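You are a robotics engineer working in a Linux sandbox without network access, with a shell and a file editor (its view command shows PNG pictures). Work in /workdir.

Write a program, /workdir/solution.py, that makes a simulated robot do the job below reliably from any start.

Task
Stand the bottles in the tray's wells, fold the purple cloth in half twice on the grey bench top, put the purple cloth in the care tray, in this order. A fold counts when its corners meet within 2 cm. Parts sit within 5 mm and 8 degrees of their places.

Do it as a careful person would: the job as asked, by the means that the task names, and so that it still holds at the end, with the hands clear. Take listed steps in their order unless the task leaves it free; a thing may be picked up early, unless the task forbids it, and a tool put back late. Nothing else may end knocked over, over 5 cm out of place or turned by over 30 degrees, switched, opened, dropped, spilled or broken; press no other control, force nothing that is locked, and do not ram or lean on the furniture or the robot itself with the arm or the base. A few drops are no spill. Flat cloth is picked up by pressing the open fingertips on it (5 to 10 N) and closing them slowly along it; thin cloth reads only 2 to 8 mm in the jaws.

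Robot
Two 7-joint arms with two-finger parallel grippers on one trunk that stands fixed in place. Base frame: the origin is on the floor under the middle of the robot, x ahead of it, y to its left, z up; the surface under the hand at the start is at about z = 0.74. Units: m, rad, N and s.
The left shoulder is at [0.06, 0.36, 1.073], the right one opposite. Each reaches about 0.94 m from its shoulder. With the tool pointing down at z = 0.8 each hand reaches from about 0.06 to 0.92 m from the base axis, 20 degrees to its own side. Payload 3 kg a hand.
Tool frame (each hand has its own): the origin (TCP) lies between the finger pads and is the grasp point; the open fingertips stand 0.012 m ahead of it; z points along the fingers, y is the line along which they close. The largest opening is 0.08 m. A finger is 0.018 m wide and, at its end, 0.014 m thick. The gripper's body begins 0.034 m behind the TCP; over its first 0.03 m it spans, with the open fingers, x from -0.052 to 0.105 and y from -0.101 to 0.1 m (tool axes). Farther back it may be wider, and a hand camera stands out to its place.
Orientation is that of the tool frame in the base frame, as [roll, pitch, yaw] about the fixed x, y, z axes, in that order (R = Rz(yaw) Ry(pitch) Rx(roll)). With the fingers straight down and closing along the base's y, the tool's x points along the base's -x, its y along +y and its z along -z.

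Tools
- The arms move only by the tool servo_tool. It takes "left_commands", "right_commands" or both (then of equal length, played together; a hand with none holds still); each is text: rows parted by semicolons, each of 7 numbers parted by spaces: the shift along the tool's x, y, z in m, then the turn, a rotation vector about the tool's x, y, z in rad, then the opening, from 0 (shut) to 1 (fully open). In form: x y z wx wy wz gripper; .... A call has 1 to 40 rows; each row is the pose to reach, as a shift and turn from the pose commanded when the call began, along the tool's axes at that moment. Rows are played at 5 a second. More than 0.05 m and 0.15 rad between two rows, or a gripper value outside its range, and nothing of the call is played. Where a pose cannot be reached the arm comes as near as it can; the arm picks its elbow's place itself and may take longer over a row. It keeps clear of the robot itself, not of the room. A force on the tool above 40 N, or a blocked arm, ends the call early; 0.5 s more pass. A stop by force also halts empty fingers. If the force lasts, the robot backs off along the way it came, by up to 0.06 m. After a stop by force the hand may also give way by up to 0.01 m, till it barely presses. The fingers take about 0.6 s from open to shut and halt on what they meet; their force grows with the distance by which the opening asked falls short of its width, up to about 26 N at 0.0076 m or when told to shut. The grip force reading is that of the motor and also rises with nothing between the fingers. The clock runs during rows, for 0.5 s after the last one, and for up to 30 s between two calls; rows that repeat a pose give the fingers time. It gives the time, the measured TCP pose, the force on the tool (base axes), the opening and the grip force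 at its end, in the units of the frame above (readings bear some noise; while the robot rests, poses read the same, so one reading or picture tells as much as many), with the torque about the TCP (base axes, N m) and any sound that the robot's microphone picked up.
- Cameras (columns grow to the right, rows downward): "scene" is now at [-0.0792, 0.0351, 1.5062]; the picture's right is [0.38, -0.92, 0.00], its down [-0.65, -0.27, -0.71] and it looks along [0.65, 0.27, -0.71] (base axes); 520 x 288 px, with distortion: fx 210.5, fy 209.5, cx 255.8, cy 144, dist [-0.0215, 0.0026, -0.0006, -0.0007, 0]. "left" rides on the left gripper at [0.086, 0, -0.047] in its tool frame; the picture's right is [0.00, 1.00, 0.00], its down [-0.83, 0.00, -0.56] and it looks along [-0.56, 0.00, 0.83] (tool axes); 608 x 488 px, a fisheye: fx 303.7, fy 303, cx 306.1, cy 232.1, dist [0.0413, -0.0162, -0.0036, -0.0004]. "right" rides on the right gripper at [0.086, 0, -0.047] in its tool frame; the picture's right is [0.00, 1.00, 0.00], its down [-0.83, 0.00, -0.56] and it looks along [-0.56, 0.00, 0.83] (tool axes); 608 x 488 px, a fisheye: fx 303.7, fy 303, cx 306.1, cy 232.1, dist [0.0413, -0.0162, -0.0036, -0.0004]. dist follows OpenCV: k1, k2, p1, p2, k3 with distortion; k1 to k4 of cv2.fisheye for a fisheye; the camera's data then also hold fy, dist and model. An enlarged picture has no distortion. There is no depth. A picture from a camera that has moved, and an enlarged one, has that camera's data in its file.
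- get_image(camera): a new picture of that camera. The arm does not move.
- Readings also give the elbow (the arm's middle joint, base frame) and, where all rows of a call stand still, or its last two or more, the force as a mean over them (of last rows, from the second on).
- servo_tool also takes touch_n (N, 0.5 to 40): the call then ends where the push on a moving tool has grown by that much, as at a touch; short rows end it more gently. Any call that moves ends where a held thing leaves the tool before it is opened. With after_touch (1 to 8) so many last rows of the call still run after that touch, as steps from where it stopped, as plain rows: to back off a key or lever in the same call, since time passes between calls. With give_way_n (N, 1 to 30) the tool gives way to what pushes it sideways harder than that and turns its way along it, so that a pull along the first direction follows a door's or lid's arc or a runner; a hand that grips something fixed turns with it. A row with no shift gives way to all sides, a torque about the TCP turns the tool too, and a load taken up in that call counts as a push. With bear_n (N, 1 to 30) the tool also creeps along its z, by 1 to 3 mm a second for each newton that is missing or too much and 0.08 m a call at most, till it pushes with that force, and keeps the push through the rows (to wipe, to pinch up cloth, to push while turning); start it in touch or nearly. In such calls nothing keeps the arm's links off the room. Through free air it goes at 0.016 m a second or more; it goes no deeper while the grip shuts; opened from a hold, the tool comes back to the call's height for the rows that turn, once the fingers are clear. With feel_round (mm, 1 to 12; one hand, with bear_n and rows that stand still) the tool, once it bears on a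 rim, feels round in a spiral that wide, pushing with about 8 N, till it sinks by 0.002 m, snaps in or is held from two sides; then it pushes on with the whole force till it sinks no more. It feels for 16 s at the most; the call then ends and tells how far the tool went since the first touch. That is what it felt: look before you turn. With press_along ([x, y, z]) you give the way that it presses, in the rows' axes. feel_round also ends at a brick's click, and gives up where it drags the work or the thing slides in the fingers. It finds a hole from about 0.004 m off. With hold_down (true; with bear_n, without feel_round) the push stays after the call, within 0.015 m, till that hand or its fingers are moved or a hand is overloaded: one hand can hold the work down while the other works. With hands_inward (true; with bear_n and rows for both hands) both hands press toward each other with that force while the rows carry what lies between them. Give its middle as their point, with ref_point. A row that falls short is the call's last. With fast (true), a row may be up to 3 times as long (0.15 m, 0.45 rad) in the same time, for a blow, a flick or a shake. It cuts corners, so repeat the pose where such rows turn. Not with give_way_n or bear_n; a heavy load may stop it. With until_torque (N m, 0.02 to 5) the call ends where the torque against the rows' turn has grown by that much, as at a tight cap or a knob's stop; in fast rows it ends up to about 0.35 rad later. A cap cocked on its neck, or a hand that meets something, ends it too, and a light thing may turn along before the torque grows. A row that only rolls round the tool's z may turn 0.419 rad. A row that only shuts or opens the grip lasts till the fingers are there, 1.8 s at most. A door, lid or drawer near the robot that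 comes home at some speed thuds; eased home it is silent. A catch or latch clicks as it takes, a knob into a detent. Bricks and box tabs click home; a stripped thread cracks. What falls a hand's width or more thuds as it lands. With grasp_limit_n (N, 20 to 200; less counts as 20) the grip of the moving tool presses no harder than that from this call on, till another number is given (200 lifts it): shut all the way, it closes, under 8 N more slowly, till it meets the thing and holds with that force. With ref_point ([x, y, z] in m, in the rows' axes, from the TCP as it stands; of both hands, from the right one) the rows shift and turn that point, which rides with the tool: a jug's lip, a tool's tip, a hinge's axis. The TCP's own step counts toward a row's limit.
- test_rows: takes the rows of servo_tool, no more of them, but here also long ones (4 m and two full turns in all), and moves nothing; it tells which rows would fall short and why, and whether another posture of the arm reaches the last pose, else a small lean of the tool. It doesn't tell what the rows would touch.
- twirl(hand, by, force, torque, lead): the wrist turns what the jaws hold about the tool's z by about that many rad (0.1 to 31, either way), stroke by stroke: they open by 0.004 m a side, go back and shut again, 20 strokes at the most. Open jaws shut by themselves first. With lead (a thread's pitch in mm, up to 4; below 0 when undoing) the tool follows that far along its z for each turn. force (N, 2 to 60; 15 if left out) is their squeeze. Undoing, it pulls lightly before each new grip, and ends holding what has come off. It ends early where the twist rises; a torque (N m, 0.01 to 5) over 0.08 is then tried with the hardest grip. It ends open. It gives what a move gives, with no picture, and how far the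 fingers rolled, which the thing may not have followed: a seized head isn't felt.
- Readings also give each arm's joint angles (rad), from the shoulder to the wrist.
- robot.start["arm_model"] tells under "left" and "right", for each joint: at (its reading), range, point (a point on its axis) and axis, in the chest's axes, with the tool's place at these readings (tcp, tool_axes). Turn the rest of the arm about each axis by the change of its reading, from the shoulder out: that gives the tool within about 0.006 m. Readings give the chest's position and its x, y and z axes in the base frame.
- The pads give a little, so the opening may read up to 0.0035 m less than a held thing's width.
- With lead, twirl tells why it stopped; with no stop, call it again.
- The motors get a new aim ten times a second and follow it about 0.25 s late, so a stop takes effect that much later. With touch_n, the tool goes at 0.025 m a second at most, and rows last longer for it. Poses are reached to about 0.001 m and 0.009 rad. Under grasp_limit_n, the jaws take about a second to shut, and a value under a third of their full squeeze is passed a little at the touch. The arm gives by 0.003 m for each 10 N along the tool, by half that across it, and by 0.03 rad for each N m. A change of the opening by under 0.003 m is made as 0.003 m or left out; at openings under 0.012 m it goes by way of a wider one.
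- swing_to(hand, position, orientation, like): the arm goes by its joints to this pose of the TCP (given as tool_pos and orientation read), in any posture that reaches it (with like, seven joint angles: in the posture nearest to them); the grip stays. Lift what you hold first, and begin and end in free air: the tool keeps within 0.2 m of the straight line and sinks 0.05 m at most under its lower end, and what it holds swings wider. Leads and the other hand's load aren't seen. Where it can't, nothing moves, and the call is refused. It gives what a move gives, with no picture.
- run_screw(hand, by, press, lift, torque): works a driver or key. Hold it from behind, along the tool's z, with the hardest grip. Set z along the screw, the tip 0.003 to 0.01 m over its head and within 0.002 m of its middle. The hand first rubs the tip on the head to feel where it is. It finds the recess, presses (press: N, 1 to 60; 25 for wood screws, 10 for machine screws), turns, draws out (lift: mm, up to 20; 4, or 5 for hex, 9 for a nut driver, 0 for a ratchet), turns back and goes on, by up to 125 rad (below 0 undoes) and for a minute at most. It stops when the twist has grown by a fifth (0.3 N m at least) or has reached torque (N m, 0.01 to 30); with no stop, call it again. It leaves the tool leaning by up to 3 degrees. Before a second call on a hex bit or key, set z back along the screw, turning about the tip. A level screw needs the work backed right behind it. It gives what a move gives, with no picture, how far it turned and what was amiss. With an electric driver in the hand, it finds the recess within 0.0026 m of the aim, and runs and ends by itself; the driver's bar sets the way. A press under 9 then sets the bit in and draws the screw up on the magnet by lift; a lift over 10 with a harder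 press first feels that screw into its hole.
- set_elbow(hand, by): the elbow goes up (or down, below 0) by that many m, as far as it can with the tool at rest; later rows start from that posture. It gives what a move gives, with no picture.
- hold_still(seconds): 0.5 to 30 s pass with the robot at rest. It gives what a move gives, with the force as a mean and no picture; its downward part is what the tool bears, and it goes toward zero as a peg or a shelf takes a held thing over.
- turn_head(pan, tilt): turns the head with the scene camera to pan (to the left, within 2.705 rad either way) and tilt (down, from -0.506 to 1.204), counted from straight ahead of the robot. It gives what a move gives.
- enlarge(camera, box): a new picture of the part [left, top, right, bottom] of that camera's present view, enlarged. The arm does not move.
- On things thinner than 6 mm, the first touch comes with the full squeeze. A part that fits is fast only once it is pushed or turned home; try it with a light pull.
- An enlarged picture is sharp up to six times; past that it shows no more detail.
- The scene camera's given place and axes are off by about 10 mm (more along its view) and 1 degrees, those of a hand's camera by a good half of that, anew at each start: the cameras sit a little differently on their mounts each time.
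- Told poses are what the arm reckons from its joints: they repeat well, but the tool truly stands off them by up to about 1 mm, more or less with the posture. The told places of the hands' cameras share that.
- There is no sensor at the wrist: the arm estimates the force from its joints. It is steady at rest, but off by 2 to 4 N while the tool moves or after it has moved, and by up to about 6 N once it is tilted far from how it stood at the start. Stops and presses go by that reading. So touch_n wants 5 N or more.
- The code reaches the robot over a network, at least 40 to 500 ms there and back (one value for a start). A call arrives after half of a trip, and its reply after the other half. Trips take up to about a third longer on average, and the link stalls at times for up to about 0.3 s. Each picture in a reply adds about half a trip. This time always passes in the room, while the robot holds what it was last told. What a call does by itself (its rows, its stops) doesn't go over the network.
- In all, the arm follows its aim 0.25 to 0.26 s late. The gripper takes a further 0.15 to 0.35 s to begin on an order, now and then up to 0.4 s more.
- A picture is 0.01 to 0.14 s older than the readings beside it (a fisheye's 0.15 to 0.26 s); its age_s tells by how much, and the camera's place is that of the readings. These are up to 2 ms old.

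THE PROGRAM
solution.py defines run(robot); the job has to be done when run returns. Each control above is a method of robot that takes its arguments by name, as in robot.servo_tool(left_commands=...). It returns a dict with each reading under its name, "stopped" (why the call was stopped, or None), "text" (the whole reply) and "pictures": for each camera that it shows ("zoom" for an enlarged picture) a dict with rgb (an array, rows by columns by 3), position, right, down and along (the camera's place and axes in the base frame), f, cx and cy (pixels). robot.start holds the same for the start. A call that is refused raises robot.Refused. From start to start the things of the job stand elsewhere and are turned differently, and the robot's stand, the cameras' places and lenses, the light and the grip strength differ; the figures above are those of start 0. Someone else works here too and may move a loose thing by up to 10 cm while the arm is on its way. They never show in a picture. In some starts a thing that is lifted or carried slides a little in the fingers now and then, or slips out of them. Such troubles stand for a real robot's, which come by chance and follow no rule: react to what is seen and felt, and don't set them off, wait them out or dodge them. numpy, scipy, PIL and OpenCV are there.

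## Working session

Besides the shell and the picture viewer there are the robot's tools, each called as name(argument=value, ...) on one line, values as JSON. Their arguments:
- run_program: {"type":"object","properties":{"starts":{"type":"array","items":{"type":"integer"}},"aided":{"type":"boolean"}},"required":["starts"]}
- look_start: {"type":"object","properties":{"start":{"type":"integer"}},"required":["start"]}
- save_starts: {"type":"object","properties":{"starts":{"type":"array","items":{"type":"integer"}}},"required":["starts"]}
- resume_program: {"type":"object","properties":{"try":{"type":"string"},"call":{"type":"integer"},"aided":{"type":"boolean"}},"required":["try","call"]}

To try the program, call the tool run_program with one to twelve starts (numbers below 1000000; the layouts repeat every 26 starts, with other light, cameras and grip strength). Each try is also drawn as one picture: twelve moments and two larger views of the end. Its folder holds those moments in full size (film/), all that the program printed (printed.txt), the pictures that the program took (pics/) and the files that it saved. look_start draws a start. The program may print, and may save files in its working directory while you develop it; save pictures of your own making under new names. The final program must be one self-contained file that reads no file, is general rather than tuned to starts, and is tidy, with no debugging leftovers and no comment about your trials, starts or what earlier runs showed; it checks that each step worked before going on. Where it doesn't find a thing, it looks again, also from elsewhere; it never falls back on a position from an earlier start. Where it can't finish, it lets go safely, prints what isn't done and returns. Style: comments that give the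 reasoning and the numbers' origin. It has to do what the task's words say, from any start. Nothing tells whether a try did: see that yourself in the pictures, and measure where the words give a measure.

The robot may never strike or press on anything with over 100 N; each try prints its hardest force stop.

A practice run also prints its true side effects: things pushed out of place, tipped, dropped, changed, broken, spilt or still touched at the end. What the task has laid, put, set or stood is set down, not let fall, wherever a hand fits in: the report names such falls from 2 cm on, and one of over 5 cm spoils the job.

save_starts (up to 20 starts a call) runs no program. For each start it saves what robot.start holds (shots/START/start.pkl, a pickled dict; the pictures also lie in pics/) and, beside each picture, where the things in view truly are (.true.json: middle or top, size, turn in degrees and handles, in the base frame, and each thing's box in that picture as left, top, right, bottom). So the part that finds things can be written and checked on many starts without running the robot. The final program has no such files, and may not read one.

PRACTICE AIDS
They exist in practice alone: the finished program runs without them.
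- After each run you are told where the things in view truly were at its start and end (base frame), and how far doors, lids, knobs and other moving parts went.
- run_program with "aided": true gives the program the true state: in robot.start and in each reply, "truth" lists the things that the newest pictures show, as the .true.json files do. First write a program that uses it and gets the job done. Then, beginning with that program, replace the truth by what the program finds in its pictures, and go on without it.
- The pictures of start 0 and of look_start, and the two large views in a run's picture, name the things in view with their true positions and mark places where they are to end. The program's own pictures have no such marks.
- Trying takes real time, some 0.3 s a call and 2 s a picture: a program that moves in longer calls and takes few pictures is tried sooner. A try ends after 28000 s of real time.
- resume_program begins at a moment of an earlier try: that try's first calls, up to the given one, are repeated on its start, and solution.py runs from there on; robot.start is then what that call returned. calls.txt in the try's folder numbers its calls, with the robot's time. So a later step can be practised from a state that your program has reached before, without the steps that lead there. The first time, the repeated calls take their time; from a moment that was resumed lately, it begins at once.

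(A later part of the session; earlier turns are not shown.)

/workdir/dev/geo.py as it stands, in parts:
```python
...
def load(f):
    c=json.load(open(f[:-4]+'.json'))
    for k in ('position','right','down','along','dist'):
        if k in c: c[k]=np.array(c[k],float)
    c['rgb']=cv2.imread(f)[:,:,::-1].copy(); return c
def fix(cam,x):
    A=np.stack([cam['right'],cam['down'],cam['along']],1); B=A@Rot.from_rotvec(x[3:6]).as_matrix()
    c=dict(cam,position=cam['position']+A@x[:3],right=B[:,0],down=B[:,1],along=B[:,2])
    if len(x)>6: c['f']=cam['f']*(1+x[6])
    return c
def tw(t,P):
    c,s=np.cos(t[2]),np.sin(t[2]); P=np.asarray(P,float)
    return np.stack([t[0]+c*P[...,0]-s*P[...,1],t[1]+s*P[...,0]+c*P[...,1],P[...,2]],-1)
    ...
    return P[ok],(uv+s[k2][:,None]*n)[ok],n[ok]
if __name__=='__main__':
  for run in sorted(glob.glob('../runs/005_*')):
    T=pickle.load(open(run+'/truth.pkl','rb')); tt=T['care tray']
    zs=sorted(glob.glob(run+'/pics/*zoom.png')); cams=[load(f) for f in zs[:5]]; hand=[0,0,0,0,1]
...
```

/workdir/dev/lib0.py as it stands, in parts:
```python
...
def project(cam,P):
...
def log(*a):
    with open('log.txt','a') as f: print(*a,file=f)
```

run_program(starts=[5,9,12,17], aided=true)

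```text
start 5: the program ran to its end; ended at 27 s after 29 calls; force stops 0; side effects: none; picture: runs/006_start5/film.png
truly, at the start (base frame, m): care tray middle [0.691, 0.418, 0.755], turned 179.0 degrees; polish bottle middle [0.51, -0.094, 0.795], turned -2.0 degrees; cleaner bottle middle [0.626, -0.078, 0.789], turned 59.0 degrees; oil bottle middle [0.633, -0.197, 0.783], turned -94.0 degrees; purple cloth middle [0.642, 0.095, 0.756], its own corners [[0.538, 0.106, 0.741], [0.573, 0.031, 0.752], [0.677, 0.107, 0.77], [0.603, 0.176, 0.741]], 24% lying open; grey bench top top [0.699, -0.467, 0.74], turned -90.0 degrees; tray top [0.691, 0.446, 0.745], turned 179.0 degrees; red lead middle [0.581, -0.245, 0.743]; red plug middle [0.481, -0.225, 0.746], turned -90.0 degrees; red plug middle [0.481, -0.265, 0.746], turned -90.0 degrees; yellow lead middle [0.58, -0.33, 0.743]; yellow plug middle [0.481, -0.31, 0.746], turned -90.0 degrees; yellow plug middle [0.481, -0.35, 0.746], turned -90.0 degrees; orange plug middle [0.48, -0.46, 0.746], turned -180.0 degrees; orange plug middle [0.44, -0.46, 0.746], turned -180.0 degrees; modular synthesizer middle [0.62, -0.535, 0.772], turned -90.0 degrees
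truly, at the end (base frame, m): care tray middle [0.691, 0.418, 0.755], turned 179.0 degrees; polish bottle middle [0.51, -0.094, 0.795], turned -2.0 degrees; cleaner bottle middle [0.626, -0.078, 0.789], turned 59.0 degrees; oil bottle middle [0.633, -0.197, 0.783], turned -94.0 degrees; purple cloth middle [0.642, 0.095, 0.756], its own corners [[0.538, 0.106, 0.741], [0.573, 0.031, 0.752], [0.677, 0.107, 0.77], [0.603, 0.176, 0.741]], 24% lying open; grey bench top top [0.699, -0.467, 0.74], turned -90.0 degrees; tray top [0.691, 0.446, 0.745], turned 179.0 degrees; red plug middle [0.481, -0.225, 0.746], turned -90.0 degrees; red plug middle [0.481, -0.265, 0.746], turned -90.0 degrees; red lead middle [0.581, -0.245, 0.743]; yellow plug middle [0.481, -0.31, 0.746], turned -90.0 degrees; yellow plug middle [0.481, -0.35, 0.746], turned -90.0 degrees; yellow lead middle [0.58, -0.33, 0.743]; orange plug middle [0.48, -0.46, 0.746], turned -180.0 degrees; orange plug middle [0.44, -0.46, 0.746], turned -180.0 degrees; tape tray middle [0.22, 0.624, 0.757], turned 0.0 degrees

start 9: the program ran to its end; ended at 24 s after 29 calls; force stops 0; side effects: none; picture: runs/006_start9/film.png
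truly, at the start (base frame, m): care tray middle [0.534, 0.387, 0.755], turned -178.0 degrees; polish bottle middle [0.636, -0.074, 0.795], turned 171.0 degrees; cleaner bottle middle [0.877, -0.048, 0.789], turned -47.0 degrees; oil bottle middle [0.571, -0.078, 0.783], turned -123.0 degrees; purple cloth middle [0.658, 0.113, 0.757], its own corners [[0.565, 0.126, 0.753], [0.604, 0.03, 0.742], [0.716, 0.108, 0.741], [0.608, 0.161, 0.746]], 24% lying open; tray top [0.533, 0.415, 0.745], turned -178.0 degrees; red lead middle [0.631, -0.245, 0.743]; red plug middle [0.531, -0.225, 0.746], turned -90.0 degrees; red plug middle [0.531, -0.265, 0.746], turned -90.0 degrees; yellow lead middle [0.63, -0.33, 0.743]; yellow plug middle [0.531, -0.31, 0.746], turned -90.0 degrees; yellow plug middle [0.531, -0.35, 0.746], turned -90.0 degrees; orange plug middle [0.53, -0.461, 0.746], turned -180.0 degrees
truly, at the end (base frame, m): care tray middle [0.534, 0.387, 0.755], turned -178.0 degrees; polish bottle middle [0.636, -0.074, 0.795], turned 171.0 degrees; cleaner bottle middle [0.877, -0.048, 0.789], turned -47.0 degrees; oil bottle middle [0.571, -0.078, 0.783], turned -123.0 degrees; purple cloth middle [0.658, 0.113, 0.757], its own corners [[0.565, 0.126, 0.753], [0.604, 0.03, 0.742], [0.716, 0.108, 0.741], [0.608, 0.161, 0.746]], 24% lying open; tray top [0.533, 0.415, 0.745], turned -178.0 degrees; red plug middle [0.531, -0.225, 0.746], turned -90.0 degrees; red plug middle [0.531, -0.265, 0.746], turned -90.0 degrees; yellow plug middle [0.531, -0.31, 0.746], turned -90.0 degrees; red lead middle [0.631, -0.245, 0.743]; yellow plug middle [0.531, -0.35, 0.746], turned -90.0 degrees; yellow lead middle [0.63, -0.33, 0.743]; orange plug middle [0.49, -0.461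, 0.746], turned 180.0 degrees; orange plug middle [0.53, -0.461, 0.746], turned -180.0 degrees; tape tray middle [0.27, 0.624, 0.757], turned 0.0 degrees

start 12: the program ran to its end; ended at 36 s after 29 calls; force stops 0; side effects: none; picture: runs/006_start12/film.png
truly, at the start (base frame, m): care tray middle [0.603, 0.379, 0.755], turned -49.0 degrees; polish bottle middle [0.755, -0.209, 0.795], turned -77.0 degrees; cleaner bottle middle [0.639, -0.128, 0.789], turned -73.0 degrees; oil bottle middle [0.793, -0.038, 0.783], turned 134.0 degrees; purple cloth middle [0.654, 0.091, 0.754], its own corners [[0.543, 0.091, 0.741], [0.585, 0.016, 0.741], [0.694, 0.082, 0.743], [0.7, 0.169, 0.741]], 27% lying open; grey bench top top [0.749, -0.467, 0.74], turned -90.0 degrees; tray top [0.582, 0.361, 0.745], turned -49.0 degrees; red plug middle [0.531, -0.225, 0.746], turned -90.0 degrees; red lead middle [0.631, -0.245, 0.743]; red plug middle [0.531, -0.265, 0.746], turned -90.0 degrees; yellow plug middle [0.531, -0.31, 0.746], turned -90.0 degrees; yellow lead middle [0.63, -0.33, 0.743]; yellow plug middle [0.531, -0.35, 0.746], turned -90.0 degrees; orange plug middle [0.53, -0.46, 0.746], turned -180.0 degrees; orange plug middle [0.49, -0.46, 0.746], turned -180.0 degrees
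truly, at the end (base frame, m): care tray middle [0.603, 0.379, 0.755], turned -49.0 degrees; polish bottle middle [0.755, -0.209, 0.795], turned -77.0 degrees; cleaner bottle middle [0.639, -0.128, 0.789], turned -73.0 degrees; oil bottle middle [0.793, -0.038, 0.783], turned 134.0 degrees; purple cloth middle [0.654, 0.091, 0.754], its own corners [[0.543, 0.091, 0.741], [0.585, 0.016, 0.741], [0.694, 0.082, 0.743], [0.7, 0.169, 0.741]], 27% lying open; tray top [0.582, 0.361, 0.745], turned -49.0 degrees; red plug middle [0.531, -0.225, 0.746], turned -90.0 degrees; red plug middle [0.531, -0.265, 0.746], turned -90.0 degrees; yellow plug middle [0.531, -0.31, 0.746], turned -90.0 degrees; red lead middle [0.631, -0.245, 0.743]; yellow plug middle [0.531, -0.35, 0.746], turned -90.0 degrees; yellow lead middle [0.63, -0.33, 0.743]; orange plug middle [0.49, -0.46, 0.746], turned -180.0 degrees; orange plug middle [0.53, -0.46, 0.746], turned -180.0 degrees; tape tray middle [0.27, 0.624, 0.757], turned 0.0 degrees

start 17: the program ran to its end; ended at 27 s after 29 calls; force stops 0; side effects: none; picture: runs/006_start17/film.png
truly, at the start (base frame, m): care tray middle [0.727, 0.613, 0.755], turned -170.0 degrees; polish bottle middle [0.892, -0.002, 0.795], turned 171.0 degrees; cleaner bottle middle [0.777, -0.142, 0.789], turned 41.0 degrees; oil bottle middle [0.68, -0.038, 0.783], turned -117.0 degrees; purple cloth middle [0.688, 0.253, 0.757], its own corners [[0.594, 0.249, 0.754], [0.626, 0.174, 0.741], [0.744, 0.265, 0.741], [0.651, 0.346, 0.741]], 23% lying open; tray top [0.722, 0.64, 0.745], turned -170.0 degrees; orange lead middle [0.56, -0.46, 0.743]; blue plug middle [0.581, -0.62, 0.746], turned -90.0 degrees; blue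 plug middle [0.581, -0.66, 0.746], turned -90.0 degrees; orange plug middle [0.54, -0.361, 0.746], turned 180.0 degrees; green plug middle [0.581, -0.705, 0.746], turned -90.0 degrees; orange plug middle [0.58, -0.361, 0.746], turned -180.0 degrees; green plug middle [0.581, -0.745, 0.746], turned -90.0 degrees; blue lead middle [0.68, -0.64, 0.743]; modular synthesizer middle [0.72, -0.435, 0.772], turned -90.0 degrees; teal block middle [0.535, -0.83, 0.77], turned -90.0 degrees
truly, at the end (base frame, m): care tray middle [0.727, 0.613, 0.755], turned -170.0 degrees; polish bottle middle [0.892, -0.002, 0.795], turned 171.0 degrees; cleaner bottle middle [0.777, -0.142, 0.789], turned 41.0 degrees; oil bottle middle [0.68, -0.038, 0.783], turned -117.0 degrees; purple cloth middle [0.688, 0.253, 0.757], its own corners [[0.594, 0.249, 0.754], [0.626, 0.174, 0.741], [0.744, 0.265, 0.741], [0.651, 0.346, 0.741]], 23% lying open; grey bench top top [0.799, -0.367, 0.74], turned -90.0 degrees; tray top [0.722, 0.64, 0.745], turned -170.0 degrees; yellow plug middle [0.581, -0.21, 0.746], turned -90.0 degrees; red plug middle [0.581, -0.165, 0.746], turned -90.0 degrees; yellow plug middle [0.581, -0.25, 0.746], turned -90.0 degrees; red plug middle [0.581, -0.125, 0.746], turned -90.0 degrees; orange plug middle [0.54, -0.361, 0.746], turned 180.0 degrees; orange plug middle [0.58, -0.361, 0.746], turned -180.0 degrees; yellow lead middle [0.68, -0.23, 0.743]; red lead middle [0.681, -0.145, 0.743]; orange lead middle [0.56, -0.46, 0.743]
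```

```bash
cd /workdir; cat > dev/cal.py <<'E'
from geo import *
import sys
M0=np.array([-0.0685,0.004,0.072,0.110,0.02175,0.01825,0.01475, 0.0005,0.0005,0.0,0.0,0.0])
def model(t,cam,M):
    P=[];T=[];K=[]
    H=np.array([0.11,0.138]); 
    for ax in (0,1):
        for sg in (-1,1):
            n=np.zeros(3);n[ax]=sg
            u=np.linspace(-0.92,0.92,30)
            p=np.zeros((30,3));p[:,ax]=sg*H[ax];p[:,1-ax]=u*H[1-ax]
            w=tw(t,p[15]); nw=tw(t,p[15]+n)-w
            facing=(cam['position']-w)[:2]@nw[:2]>0
            p[:,2]=0.74 if facing else 0.77
            comp=p[:,1]<0.082
            if facing: p[:,ax]-=sg*np.where(comp,M[9],M[10])
            else: p[:,ax]-=sg*np.where(comp,M[7],M[11]); p[:,2]-=comp*M[8]
            P.append(p); T.append(np.tile(n,(30,1))); K.append(np.full(30,int(facing))+2*comp)
    a=np.arange(24)*np.pi/12; n=np.stack([np.cos(a),np.sin(a),0*a],1)
    for i in range(3):
        P.append(np.array([M[i],M[3],0.77])+M[4+i]*n); T.append(-n); K.append(np.full(24,4))
    return np.vstack(P),np.vstack(T),np.concatenate(K)
def edges(t,cam,M,reach):
    P,N,K=model(t,cam,M); W=tw(t,P); uv=project(cam,W); d=project(cam,tw(t,P+0.002*np.cross(N,[0,0,1])))-uv
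    n=np.stack([-d[:,1],d[:,0]],1); n/=np.linalg.norm(n,axis=1)[:,None]
    n*=np.sign(((project(cam,tw(t,P+0.002*N))-uv)*n).sum(1))[:,None]
    f=cv2.GaussianBlur(cam['rgb'].astype(np.float32),(0,0),0.7)+4
    s=np.arange(-reach,reach+.01,0.125); Q=uv[:,None]+s[None,:,None]*n[:,None]
    c=[ndimage.map_coordinates(f[...,i],[Q[...,1],Q[...,0]],order=1,cval=np.nan) for i in range(3)]
    D=lambda v: ndimage.gaussian_filter1d(v,5,axis=1,order=1)
    if reach>5: g=-D(np.log(c[0]**2/c[1]/c[2]))*30; use=K<4
    else:
        g=np.where((K==4)[:,None],-D(c[0]**GAM),D(c[2]**GAM))/(GAM*70**(GAM-1))
        far=((tw(t,P+N)-W)*(cam['position']-W)).sum(1)>0.03
        use=(K<4)|far
    ok=np.isfinite(g).all(1)&use; g=np.nan_to_num(g); k=g.argmax(1)
    ok&=(g.max(1)>0.25)&(k>0)&(k<len(s)-1)
    return ok,(uv+s[k][:,None]*n),n,K
GAM=float(sys.argv[2]) if len(sys.argv)>2 else 1
if __name__=='__main__':
  which=int(sys.argv[1])
  for run in sorted(glob.glob('../runs/006_*')):
    T=pickle.load(open(run+'/truth.pkl','rb')); tt=T['care tray']
    V=pickle.load(open(run+'/views.pkl','rb')); cams=[v[which] for v in V]; hand=[int(v[0]=='right') for v in V]
    t0=np.array([*tt['centre'][:2],np.radians(tt['yaw'])])
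    for N in (6,7):
      x=np.r_[t0,np.zeros(2*N),M0]
      for reach in (25,8,4,2.5):
        E=[edges(x[:3],fix(c,x[3+N*h:3+N*h+N]),x[-12:],reach) for c,h in zip(cams,hand)]
        def res(x):
            r=[]
            for c,h,(ok,q,n,K) in zip(cams,hand,E):
                cc=fix(c,x[3+N*h:3+N*h+N]); r.append(((project(cc,tw(x[:3],model(x[:3],c,x[-12:])[0]))-q)*n).sum(1)[ok])
            return np.concatenate(r+[x[3:-12]/0.01,(x[-12:]-M0)/(0.001 if reach<5 else 0.00001)])
        sol=least_squares(res,x,loss='cauchy',f_scale=reach/6,x_scale=0.001); x=sol.x
      print(run[-7:],'dt',np.round((x[:3]-t0)*1000,1),'L',np.round(x[3:3+N]*1000,1),'R',np.round(x[3+N:-12]*1000,1),'res',np.median(np.abs(sol.fun)).round(2),len(sol.fun))
      print('     M',np.round(x[-12:]*1000,1))
E
cd dev; export PYTHONWARNINGS=ignore; python3 -c "import numpy as np; np.set_printoptions(suppress=True,linewidth=200); import sys; sys.argv=['a','2','1']; exec(open('cal.py').read())";  echo; python3 -c "import numpy as np; np.set_printoptions(suppress=True,linewidth=200); import sys; sys.argv=['a','1','1']; exec(open('cal.py').read())"
```

```text
start12 dt [-0.5 -1.5  2.8] L [-2.9 -1.  -6.3 -6.6 -8.2  5.1] R [  1.4  -4.5   3.3  -1.2   2.9 -10.2] res 0.2 1207
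     M [-68.    3.9  71.8 109.5  21.3  17.9  14.4   0.1   1.8   1.    0.5   0.4]
start12 dt [-0.5 -1.5  2.9] L [-2.9 -0.8 -5.6 -6.1 -8.2  5.1 -2.6] R [  1.6  -5.3   1.7  -2.9   2.5 -10.    3.8] res 0.21 1210
     M [-68.    3.9  71.8 109.6  21.4  17.9  14.4   0.1   1.7   1.    0.5   0.3]
start17 dt [ 0.2 -1.7  1.1] L [-4.  -2.4  5.7  4.4  0.   5.9] R [ 3.3  3.7  6.6  0.7 -0.2 -6.1] res 0.16 1098
     M [-67.5   4.2  71.9 110.1  21.3  17.8  14.4   0.3   1.6   1.6   0.9   0.2]
start17 dt [ 0.2 -1.7  1.3] L [-4.1 -2.3  5.6  4.4  0.2  5.7  0.3] R [ 3.2  4.6  8.3  2.4  0.1 -6.3 -4.2] res 0.16 1099
     M [-67.5   4.1  71.8 110.1  21.3  17.8  14.3   0.3   1.6   1.6   0.9   0.2]
_start5 dt [-1.3 -1.1  4.6] L [ 0.9 -0.9 -4.7 -4.9  4.9 -2.9] R [  1.9   0.8   6.    0.3  14.  -12.9] res 0.24 1134
     M [-67.9   4.   71.9 110.   21.6  18.1  14.7  -0.1   1.3   1.7   1.   -0.2]
_start5 dt [-1.4 -1.2  4.6] L [ 0.8 -1.1 -2.  -4.9  5.4 -4.  -8. ] R [  2.1   0.1   3.8  -1.   13.7 -13.2   5.4] res 0.22 1134
     M [-67.9   4.   71.8 109.8  21.5  18.   14.6   0.1   1.3   1.7   1.    0. ]
_start9 dt [-0.6 -0.8  9.5] L [  4.2   0.9  -0.8  -2.4 -12.8  -7.3] R [-2.6 -5.6 -8.3  7.9  0.9  2.2] res 0.26 1231
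     M [-68.3   3.9  72.  110.6  21.   17.5  14.    0.4   0.2   0.8  -0.2  -0.1]
_start9 dt [-0.6 -1.   8. ] L [  3.1   1.8   2.7   0.2  -9.7  -5.8 -16.8] R [ -1.1   1.8   7.7  25.1  -1.7   2.7 -39.6] res 0.23 1227
     M [-68.4   4.   72.2 110.6  21.2  17.7  14.2  -0.5   1.5   0.3  -0.1  -0.5]

start12 dt [-0.3 -1.4  1. ] L [-2.4 -0.8 -6.6 -8.1 -8.6  6.5] R [ 1.2 -2.9  3.4 -1.   4.1 -9.7] res 0.19 1221
     M [-68.    4.1  71.9 109.7  21.2  17.7  14.3  -0.2   2.6   1.3   1.    0.3]
start12 dt [-0.2 -1.4  1.3] L [-2.3 -1.4 -6.  -9.4 -8.8  6.3 -1.7] R [ 1.4 -3.1  4.1 -1.6  3.8 -9.7 -1.2] res 0.18 1222
     M [-67.9   4.1  71.9 109.5  21.2  17.7  14.3  -0.1   2.5   1.3   1.    0.4]
start17 dt [-0.9 -1.9  2.6] L [-2.1 -3.3  4.3  0.8 -2.9 -0.7] R [ 7.5  4.9  9.3  8.3  2.6 -1. ] res 0.29 1103
     M [-68.2   4.2  72.2 110.1  20.8  17.5  14.2  -0.8   4.    0.3  -0.1   0.2]
start17 dt [-0.6 -2.   2.8] L [-0.9 -5.3  5.4 -5.3 -6.3 -1.7 -5.6] R [ 4.6  4.6  4.1  9.8  5.9 -2.   7. ] res 0.34 1101
     M [-67.8   4.4  72.7 110.   21.   17.7  14.5  -0.1   2.9   0.6   0.2   0.1]
_start5 dt [-1.7 -1.6 -1.1] L [ 0.5 -1.  -6.1 -6.2  4.4  2.7] R [  1.9  -6.7   6.7 -14.9  16.6 -16. ] res 0.36 1169
     M [-68.1   4.   71.7 110.2  21.3  17.9  14.3   4.4  -2.9   1.8   0.6  -0.3]
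_start5 dt [-1.  -1.7 -1.7] L [  0.9  -3.8  -4.2 -13.3   3.4   1.8  -3.9] R [  3.7  -3.1   6.2  -6.6  12.6 -15.8  -0.7] res 0.27 1171
     M [-67.8   4.4  72.1 110.1  20.9  17.6  14.1   0.4   1.6   1.7   0.5   0. ]
_start9 dt [-1.9 -2.2  8.1] L [  4.8   0.3  -0.8  -3.9 -11.2  -6.6] R [-3.9 -5.3 -2.8  8.2  9.   5.1] res 0.25 1226
     M [-68.1   3.5  71.  109.2  20.6  17.1  13.4   2.4   0.1   1.    1.    1.1]
_start9 dt [-1.9 -2.2  7.7] L [  4.6  -1.    0.2  -6.9 -10.7  -6.5  -2.8] R [-3.1 -6.5 -0.6  5.4  7.3  5.4 -5.2] res 0.23 1227
     M [-68.1   3.4  70.8 109.2  20.5  16.9  13.3   2.7  -0.2   1.2   1.1   1.3]
```

```bash
cd /workdir/dev; cat > prof.py <<'E'
from geo import *
np.set_printoptions(suppress=True,linewidth=200,precision=4)
# profile by silhouette: unroll picture onto the vertical plane through the axis, and onto the near generator
run='../runs/005_start10'; T=pickle.load(open(run+'/truth.pkl','rb'))
ims=[]
for n,f in (('polish bottle','029'),('cleaner bottle','033'),('oil bottle','036')):
    c=load(f'{run}/pics/{f}_zoom.png'); t=T[n]; r=t['size'][0]/2; H=t['size'][2]
    g=cv2.GaussianBlur(c['rgb'].astype(np.float32),(0,0),1.0); G=np.sqrt((cv2.Sobel(g,-1,1,0)**2+cv2.Sobel(g,-1,0,1)**2).sum(2))
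    def pts(x,rc=0.009):
        p=np.array([x[0],x[1],x[2]]); e=c['position']-p; d=np.hypot(*e[:2]); a0=np.arctan2(e[1],e[0]); P=[]
        for sg in(-1,1):
            a=a0+sg*np.arccos(r/d); P+=[p+[r*np.cos(a),r*np.sin(a),z] for z in np.linspace(0.004,H-0.04,15)]
            a=a0+sg*np.arccos(x[3]/d); P+=[p+[x[3]*np.cos(a),x[3]*np.sin(a),z] for z in np.linspace(H-0.012,H-0.002,8)]
        P+=[p+[r*np.cos(a),r*np.sin(a),0] for a in a0+np.linspace(-1.2,1.2,15)]
        P+=[p+[(x[3]-.0004)*np.cos(a),(x[3]-.0004)*np.sin(a),H] for a in a0+np.pi+np.linspace(-1.2,1.2,15)]
        return project(c,np.array(P))
    from scipy.optimize import minimize
    best=None
    rng=np.random.default_rng(0)
    for k in range(25):
        x=np.array([*t['centre'][:2],0.74,0.009])+rng.normal(size=4)*[0.005,0.005,0.005,0.0005]
        for s in (6,2,0.5):
            Gs=ndimage.gaussian_filter(np.minimum(G,120),s) if k==0 or 1 else 0
            o=minimize(lambda x:-ndimage.map_coordinates(Gs,pts(x/1000).T[::-1],order=1).mean(),x*1000,method='Nelder-Mead',options=dict(initial_simplex=x*1000+np.vstack([np.zeros(4),np.diag([1,1,1,.2])*s/2]),maxfev=250)); x=o.x/1000
        if best is None or o.fun<best[0]: best=(o.fun,x)
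        if k>5: break
    x=best[1]; print(n,x,t['centre'],best[0])
    p=x[:3]; e=(c['position']-p)[:2]; e/=np.linalg.norm(e); e=np.r_[e,0]
    for rr,z0,z1 in ((r,0,H-0.02),(x[3],H-0.03,H)):
        zs=np.arange(z0,z1,0.0002); uv=project(c,p+rr*e+zs[:,None]*[0,0,1]); v=ndimage.map_coordinates(G,uv.T[::-1],order=1)
        k=[i for i in range(1,len(v)-1) if v[i]>25 and v[i]==v[max(0,i-5):i+6].max()]
        print('  r',rr,'edges at',zs[k])
    im=c['rgb'].copy()
    for u in pts(x): cv2.circle(im,(int(u[0]),int(u[1])),1,(0,255,255),-1)
    ims.append(im[:,150:460,::-1])
cv2.imwrite('../tmp/m.png',np.hstack(ims))
E
python3 prof.py
```

```text
polish bottle [ 0.688  -0.1015  0.7434  0.0099] [0.69, -0.098, 0.795] -87.51006317138672
  r 0.02 edges at [0.0002 0.0306 0.0688 0.075  0.0782]
  r 0.00987383988340315 edges at [0.09  0.094]
cleaner bottle [ 0.4752 -0.0742  0.7425  0.0099] [0.478, -0.072, 0.789] -87.43778228759766
  r 0.0165 edges at [0.0306 0.0408 0.0436 0.0584 0.0628]
  r 0.009850908182877805 edges at [0.0764 0.082 ]
oil bottle [0.8429 0.0004 0.7421 0.01  ] [0.843, 0.002, 0.783] -86.23564910888672
  r 0.013 edges at [0.0302 0.0478 0.0506]
  r 0.010025888327001437 edges at [0.0662 0.07  ]
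```

View /workdir/tmp/m.png

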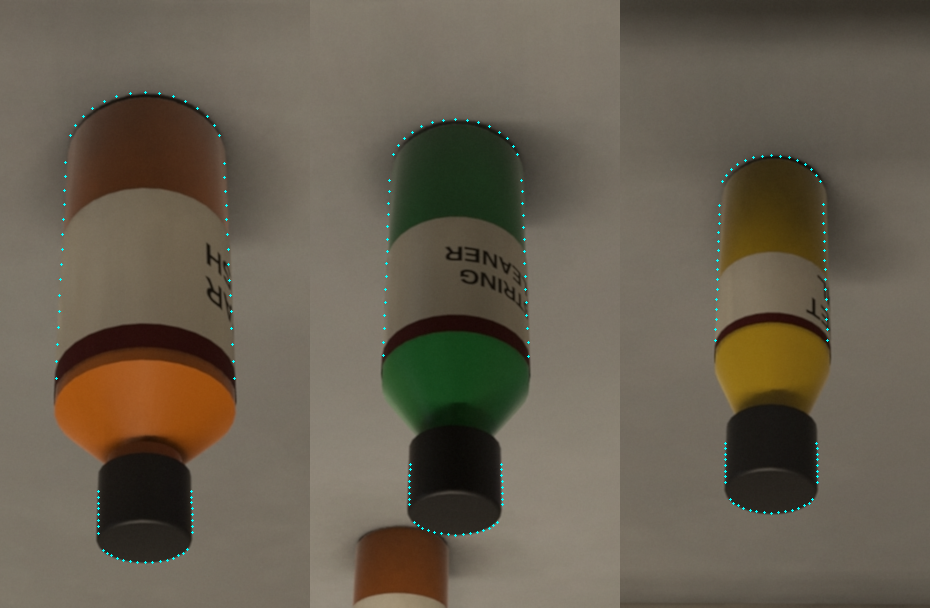

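```bash
cd /workdir/dev; cat > col.py <<'E'
from geo import *
np.set_printoptions(suppress=True,linewidth=200,precision=2)
S={}
for s in range(32):
    st=pickle.load(open(f'../shots/{s}/start.pkl','rb'))
    for cn in ('left','right','scene'):
        c=st['pictures'][cn]; T={t['name']:t for t in json.load(open(f'../shots/{s}/pics/000_{cn}.true.json'))['things']}
        f=np.log(cv2.GaussianBlur(c['rgb'].astype(np.float32),(0,0),1.0)+4)
        def samp(P):
            uv=project(c,np.array(P,float)); 
            ok=(uv[:,0]>60)&(uv[:,0]<f.shape[1]-60)&(uv[:,1]>10)&(uv[:,1]<min(300,f.shape[0]-2)); uv=uv[ok].astype(int); return f[uv[:,1],uv[:,0]]
        g=samp([[x,y,.74] for x in np.arange(.46,.9,.01) for y in np.arange(-.3,.5,.01)])
        if len(g)<100: continue
        w=np.median(g,0)
        def add(k,v):
            if len(v): v=np.median(v,0)-w; S.setdefault(k,[]).append([v[0]-v[1],v[2]-v[1],v.mean()])
        S.setdefault('white'+cn,[]).append([w[0]-w[1],w[2]-w[1],np.exp(w.mean())])
        if cn=='scene': continue
        add('floor',samp([[x,y,.74] for x in np.arange(.2,.29,.01) for y in np.arange(-.3,.5,.01)]))
        if 'care tray' in T:
            t=T['care tray']; v=samp(tw([*t['centre'][:2],np.radians(t['yaw'])],[[x,y,.76] for x in np.arange(-.08,.08,.01) for y in np.arange(-.1,.1,.01)]))
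            if len(v)>200:
                add('wood',v); k=v[:,0]-v[:,2]; add('wood dull',v[k<np.percentile(k,10)])
        if 'purple cloth' in T:
            t=T['purple cloth']; add('cloth',samp([np.array(t['centre'])+[x,y,0] for x in (-.02,0,.02) for y in (-.02,0,.02)]))
        for n in ('polish bottle','cleaner bottle','oil bottle'):
            if n in T:
                t=T[n]; p=np.array([*t['centre'][:2],.74]); e=c['position']-p; e[2]=0; d=np.linalg.norm(e); e/=d; r=t['size'][0]/2; H=t['size'][2]
                if d<0.15: continue
                add(n+' low',samp([p+r*e+[0,0,.015]])); add('label',samp([p+r*e+[0,0,(H-.008)/2]])); add('cap',samp([p+[0,0,H-.006]])); add(n+' sh',samp([p+(r+.008)/2*e+[0,0,H-.027]]))
for k,v in S.items(): print(k.ljust(20),len(v),*np.percentile(v,[5,25,50,75,95],axis=0).T)
E
python3 col.py
```

```text
whiteleft            32 [0.03 0.07 0.08 0.11 0.31] [-0.11 -0.08 -0.06  0.03  0.2 ] [ 71.35  81.07  95.5  112.55 126.53]
floor                23 [-0.15  0.08  0.1   0.11  0.13] [-0.51 -0.31 -0.23 -0.19 -0.15] [-1.05 -0.8  -0.66 -0.51 -0.29]
wood                 30 [0.07 0.26 0.29 0.33 0.35] [-0.65 -0.46 -0.38 -0.35 -0.29] [-0.94 -0.83 -0.75 -0.66 -0.43]
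wood dull            30 [0.01 0.22 0.25 0.29 0.31] [-0.6  -0.37 -0.31 -0.28 -0.17] [-0.96 -0.85 -0.74 -0.65 -0.45]
cloth                58 [0.03 0.19 0.24 0.29 0.33] [0.3  0.44 0.54 0.61 0.68] [-0.68 -0.46 -0.33 -0.25 -0.08]
polish bottle low    22 [0.18 0.35 0.41 0.49 0.52] [-0.73 -0.58 -0.5  -0.29 -0.13] [-1.26 -1.07 -0.92 -0.77 -0.53]
label                69 [-0.01  0.03  0.04  0.05  0.13] [-0.42 -0.2  -0.13 -0.1  -0.08] [-0.4  -0.15 -0.01  0.11  0.2 ]
cap                  41 [-0.04 -0.01  0.01  0.03  0.06] [-0.22 -0.09 -0.03 -0.02 -0.  ] [-1.39 -1.15 -0.93 -0.66 -0.  ]
polish bottle sh     12 [0.45 0.51 0.53 0.55 0.57] [-1.09 -0.95 -0.9  -0.82 -0.58] [-0.57 -0.43 -0.34 -0.23 -0.14]
cleaner bottle low   30 [-0.74 -0.61 -0.51 -0.31 -0.13] [-0.66 -0.51 -0.42 -0.3  -0.15] [-1.27 -1.18 -1.06 -0.95 -0.68]
cleaner bottle sh    22 [-1.08 -0.96 -0.93 -0.85 -0.65] [-1.   -0.69 -0.66 -0.62 -0.56] [-0.95 -0.86 -0.8  -0.7  -0.58]
oil bottle low       30 [0.04 0.12 0.15 0.18 0.19] [-1.17 -0.96 -0.86 -0.5  -0.34] [-1.   -0.84 -0.76 -0.65 -0.42]
oil bottle sh        24 [0.07 0.15 0.19 0.2  0.22] [-1.54 -1.39 -1.28 -0.98 -0.37] [-0.72 -0.52 -0.39 -0.32 -0.17]
whiteright           32 [-0.01  0.05  0.07  0.08  0.11] [-0.13 -0.11 -0.1  -0.08 -0.05] [ 87.32  95.56 108.74 124.08 148.11]
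whitescene           32 [0.03 0.06 0.07 0.08 0.11] [-0.13 -0.11 -0.09 -0.08 -0.05] [ 79.89  87.64  97.14 103.71 117.45]
```

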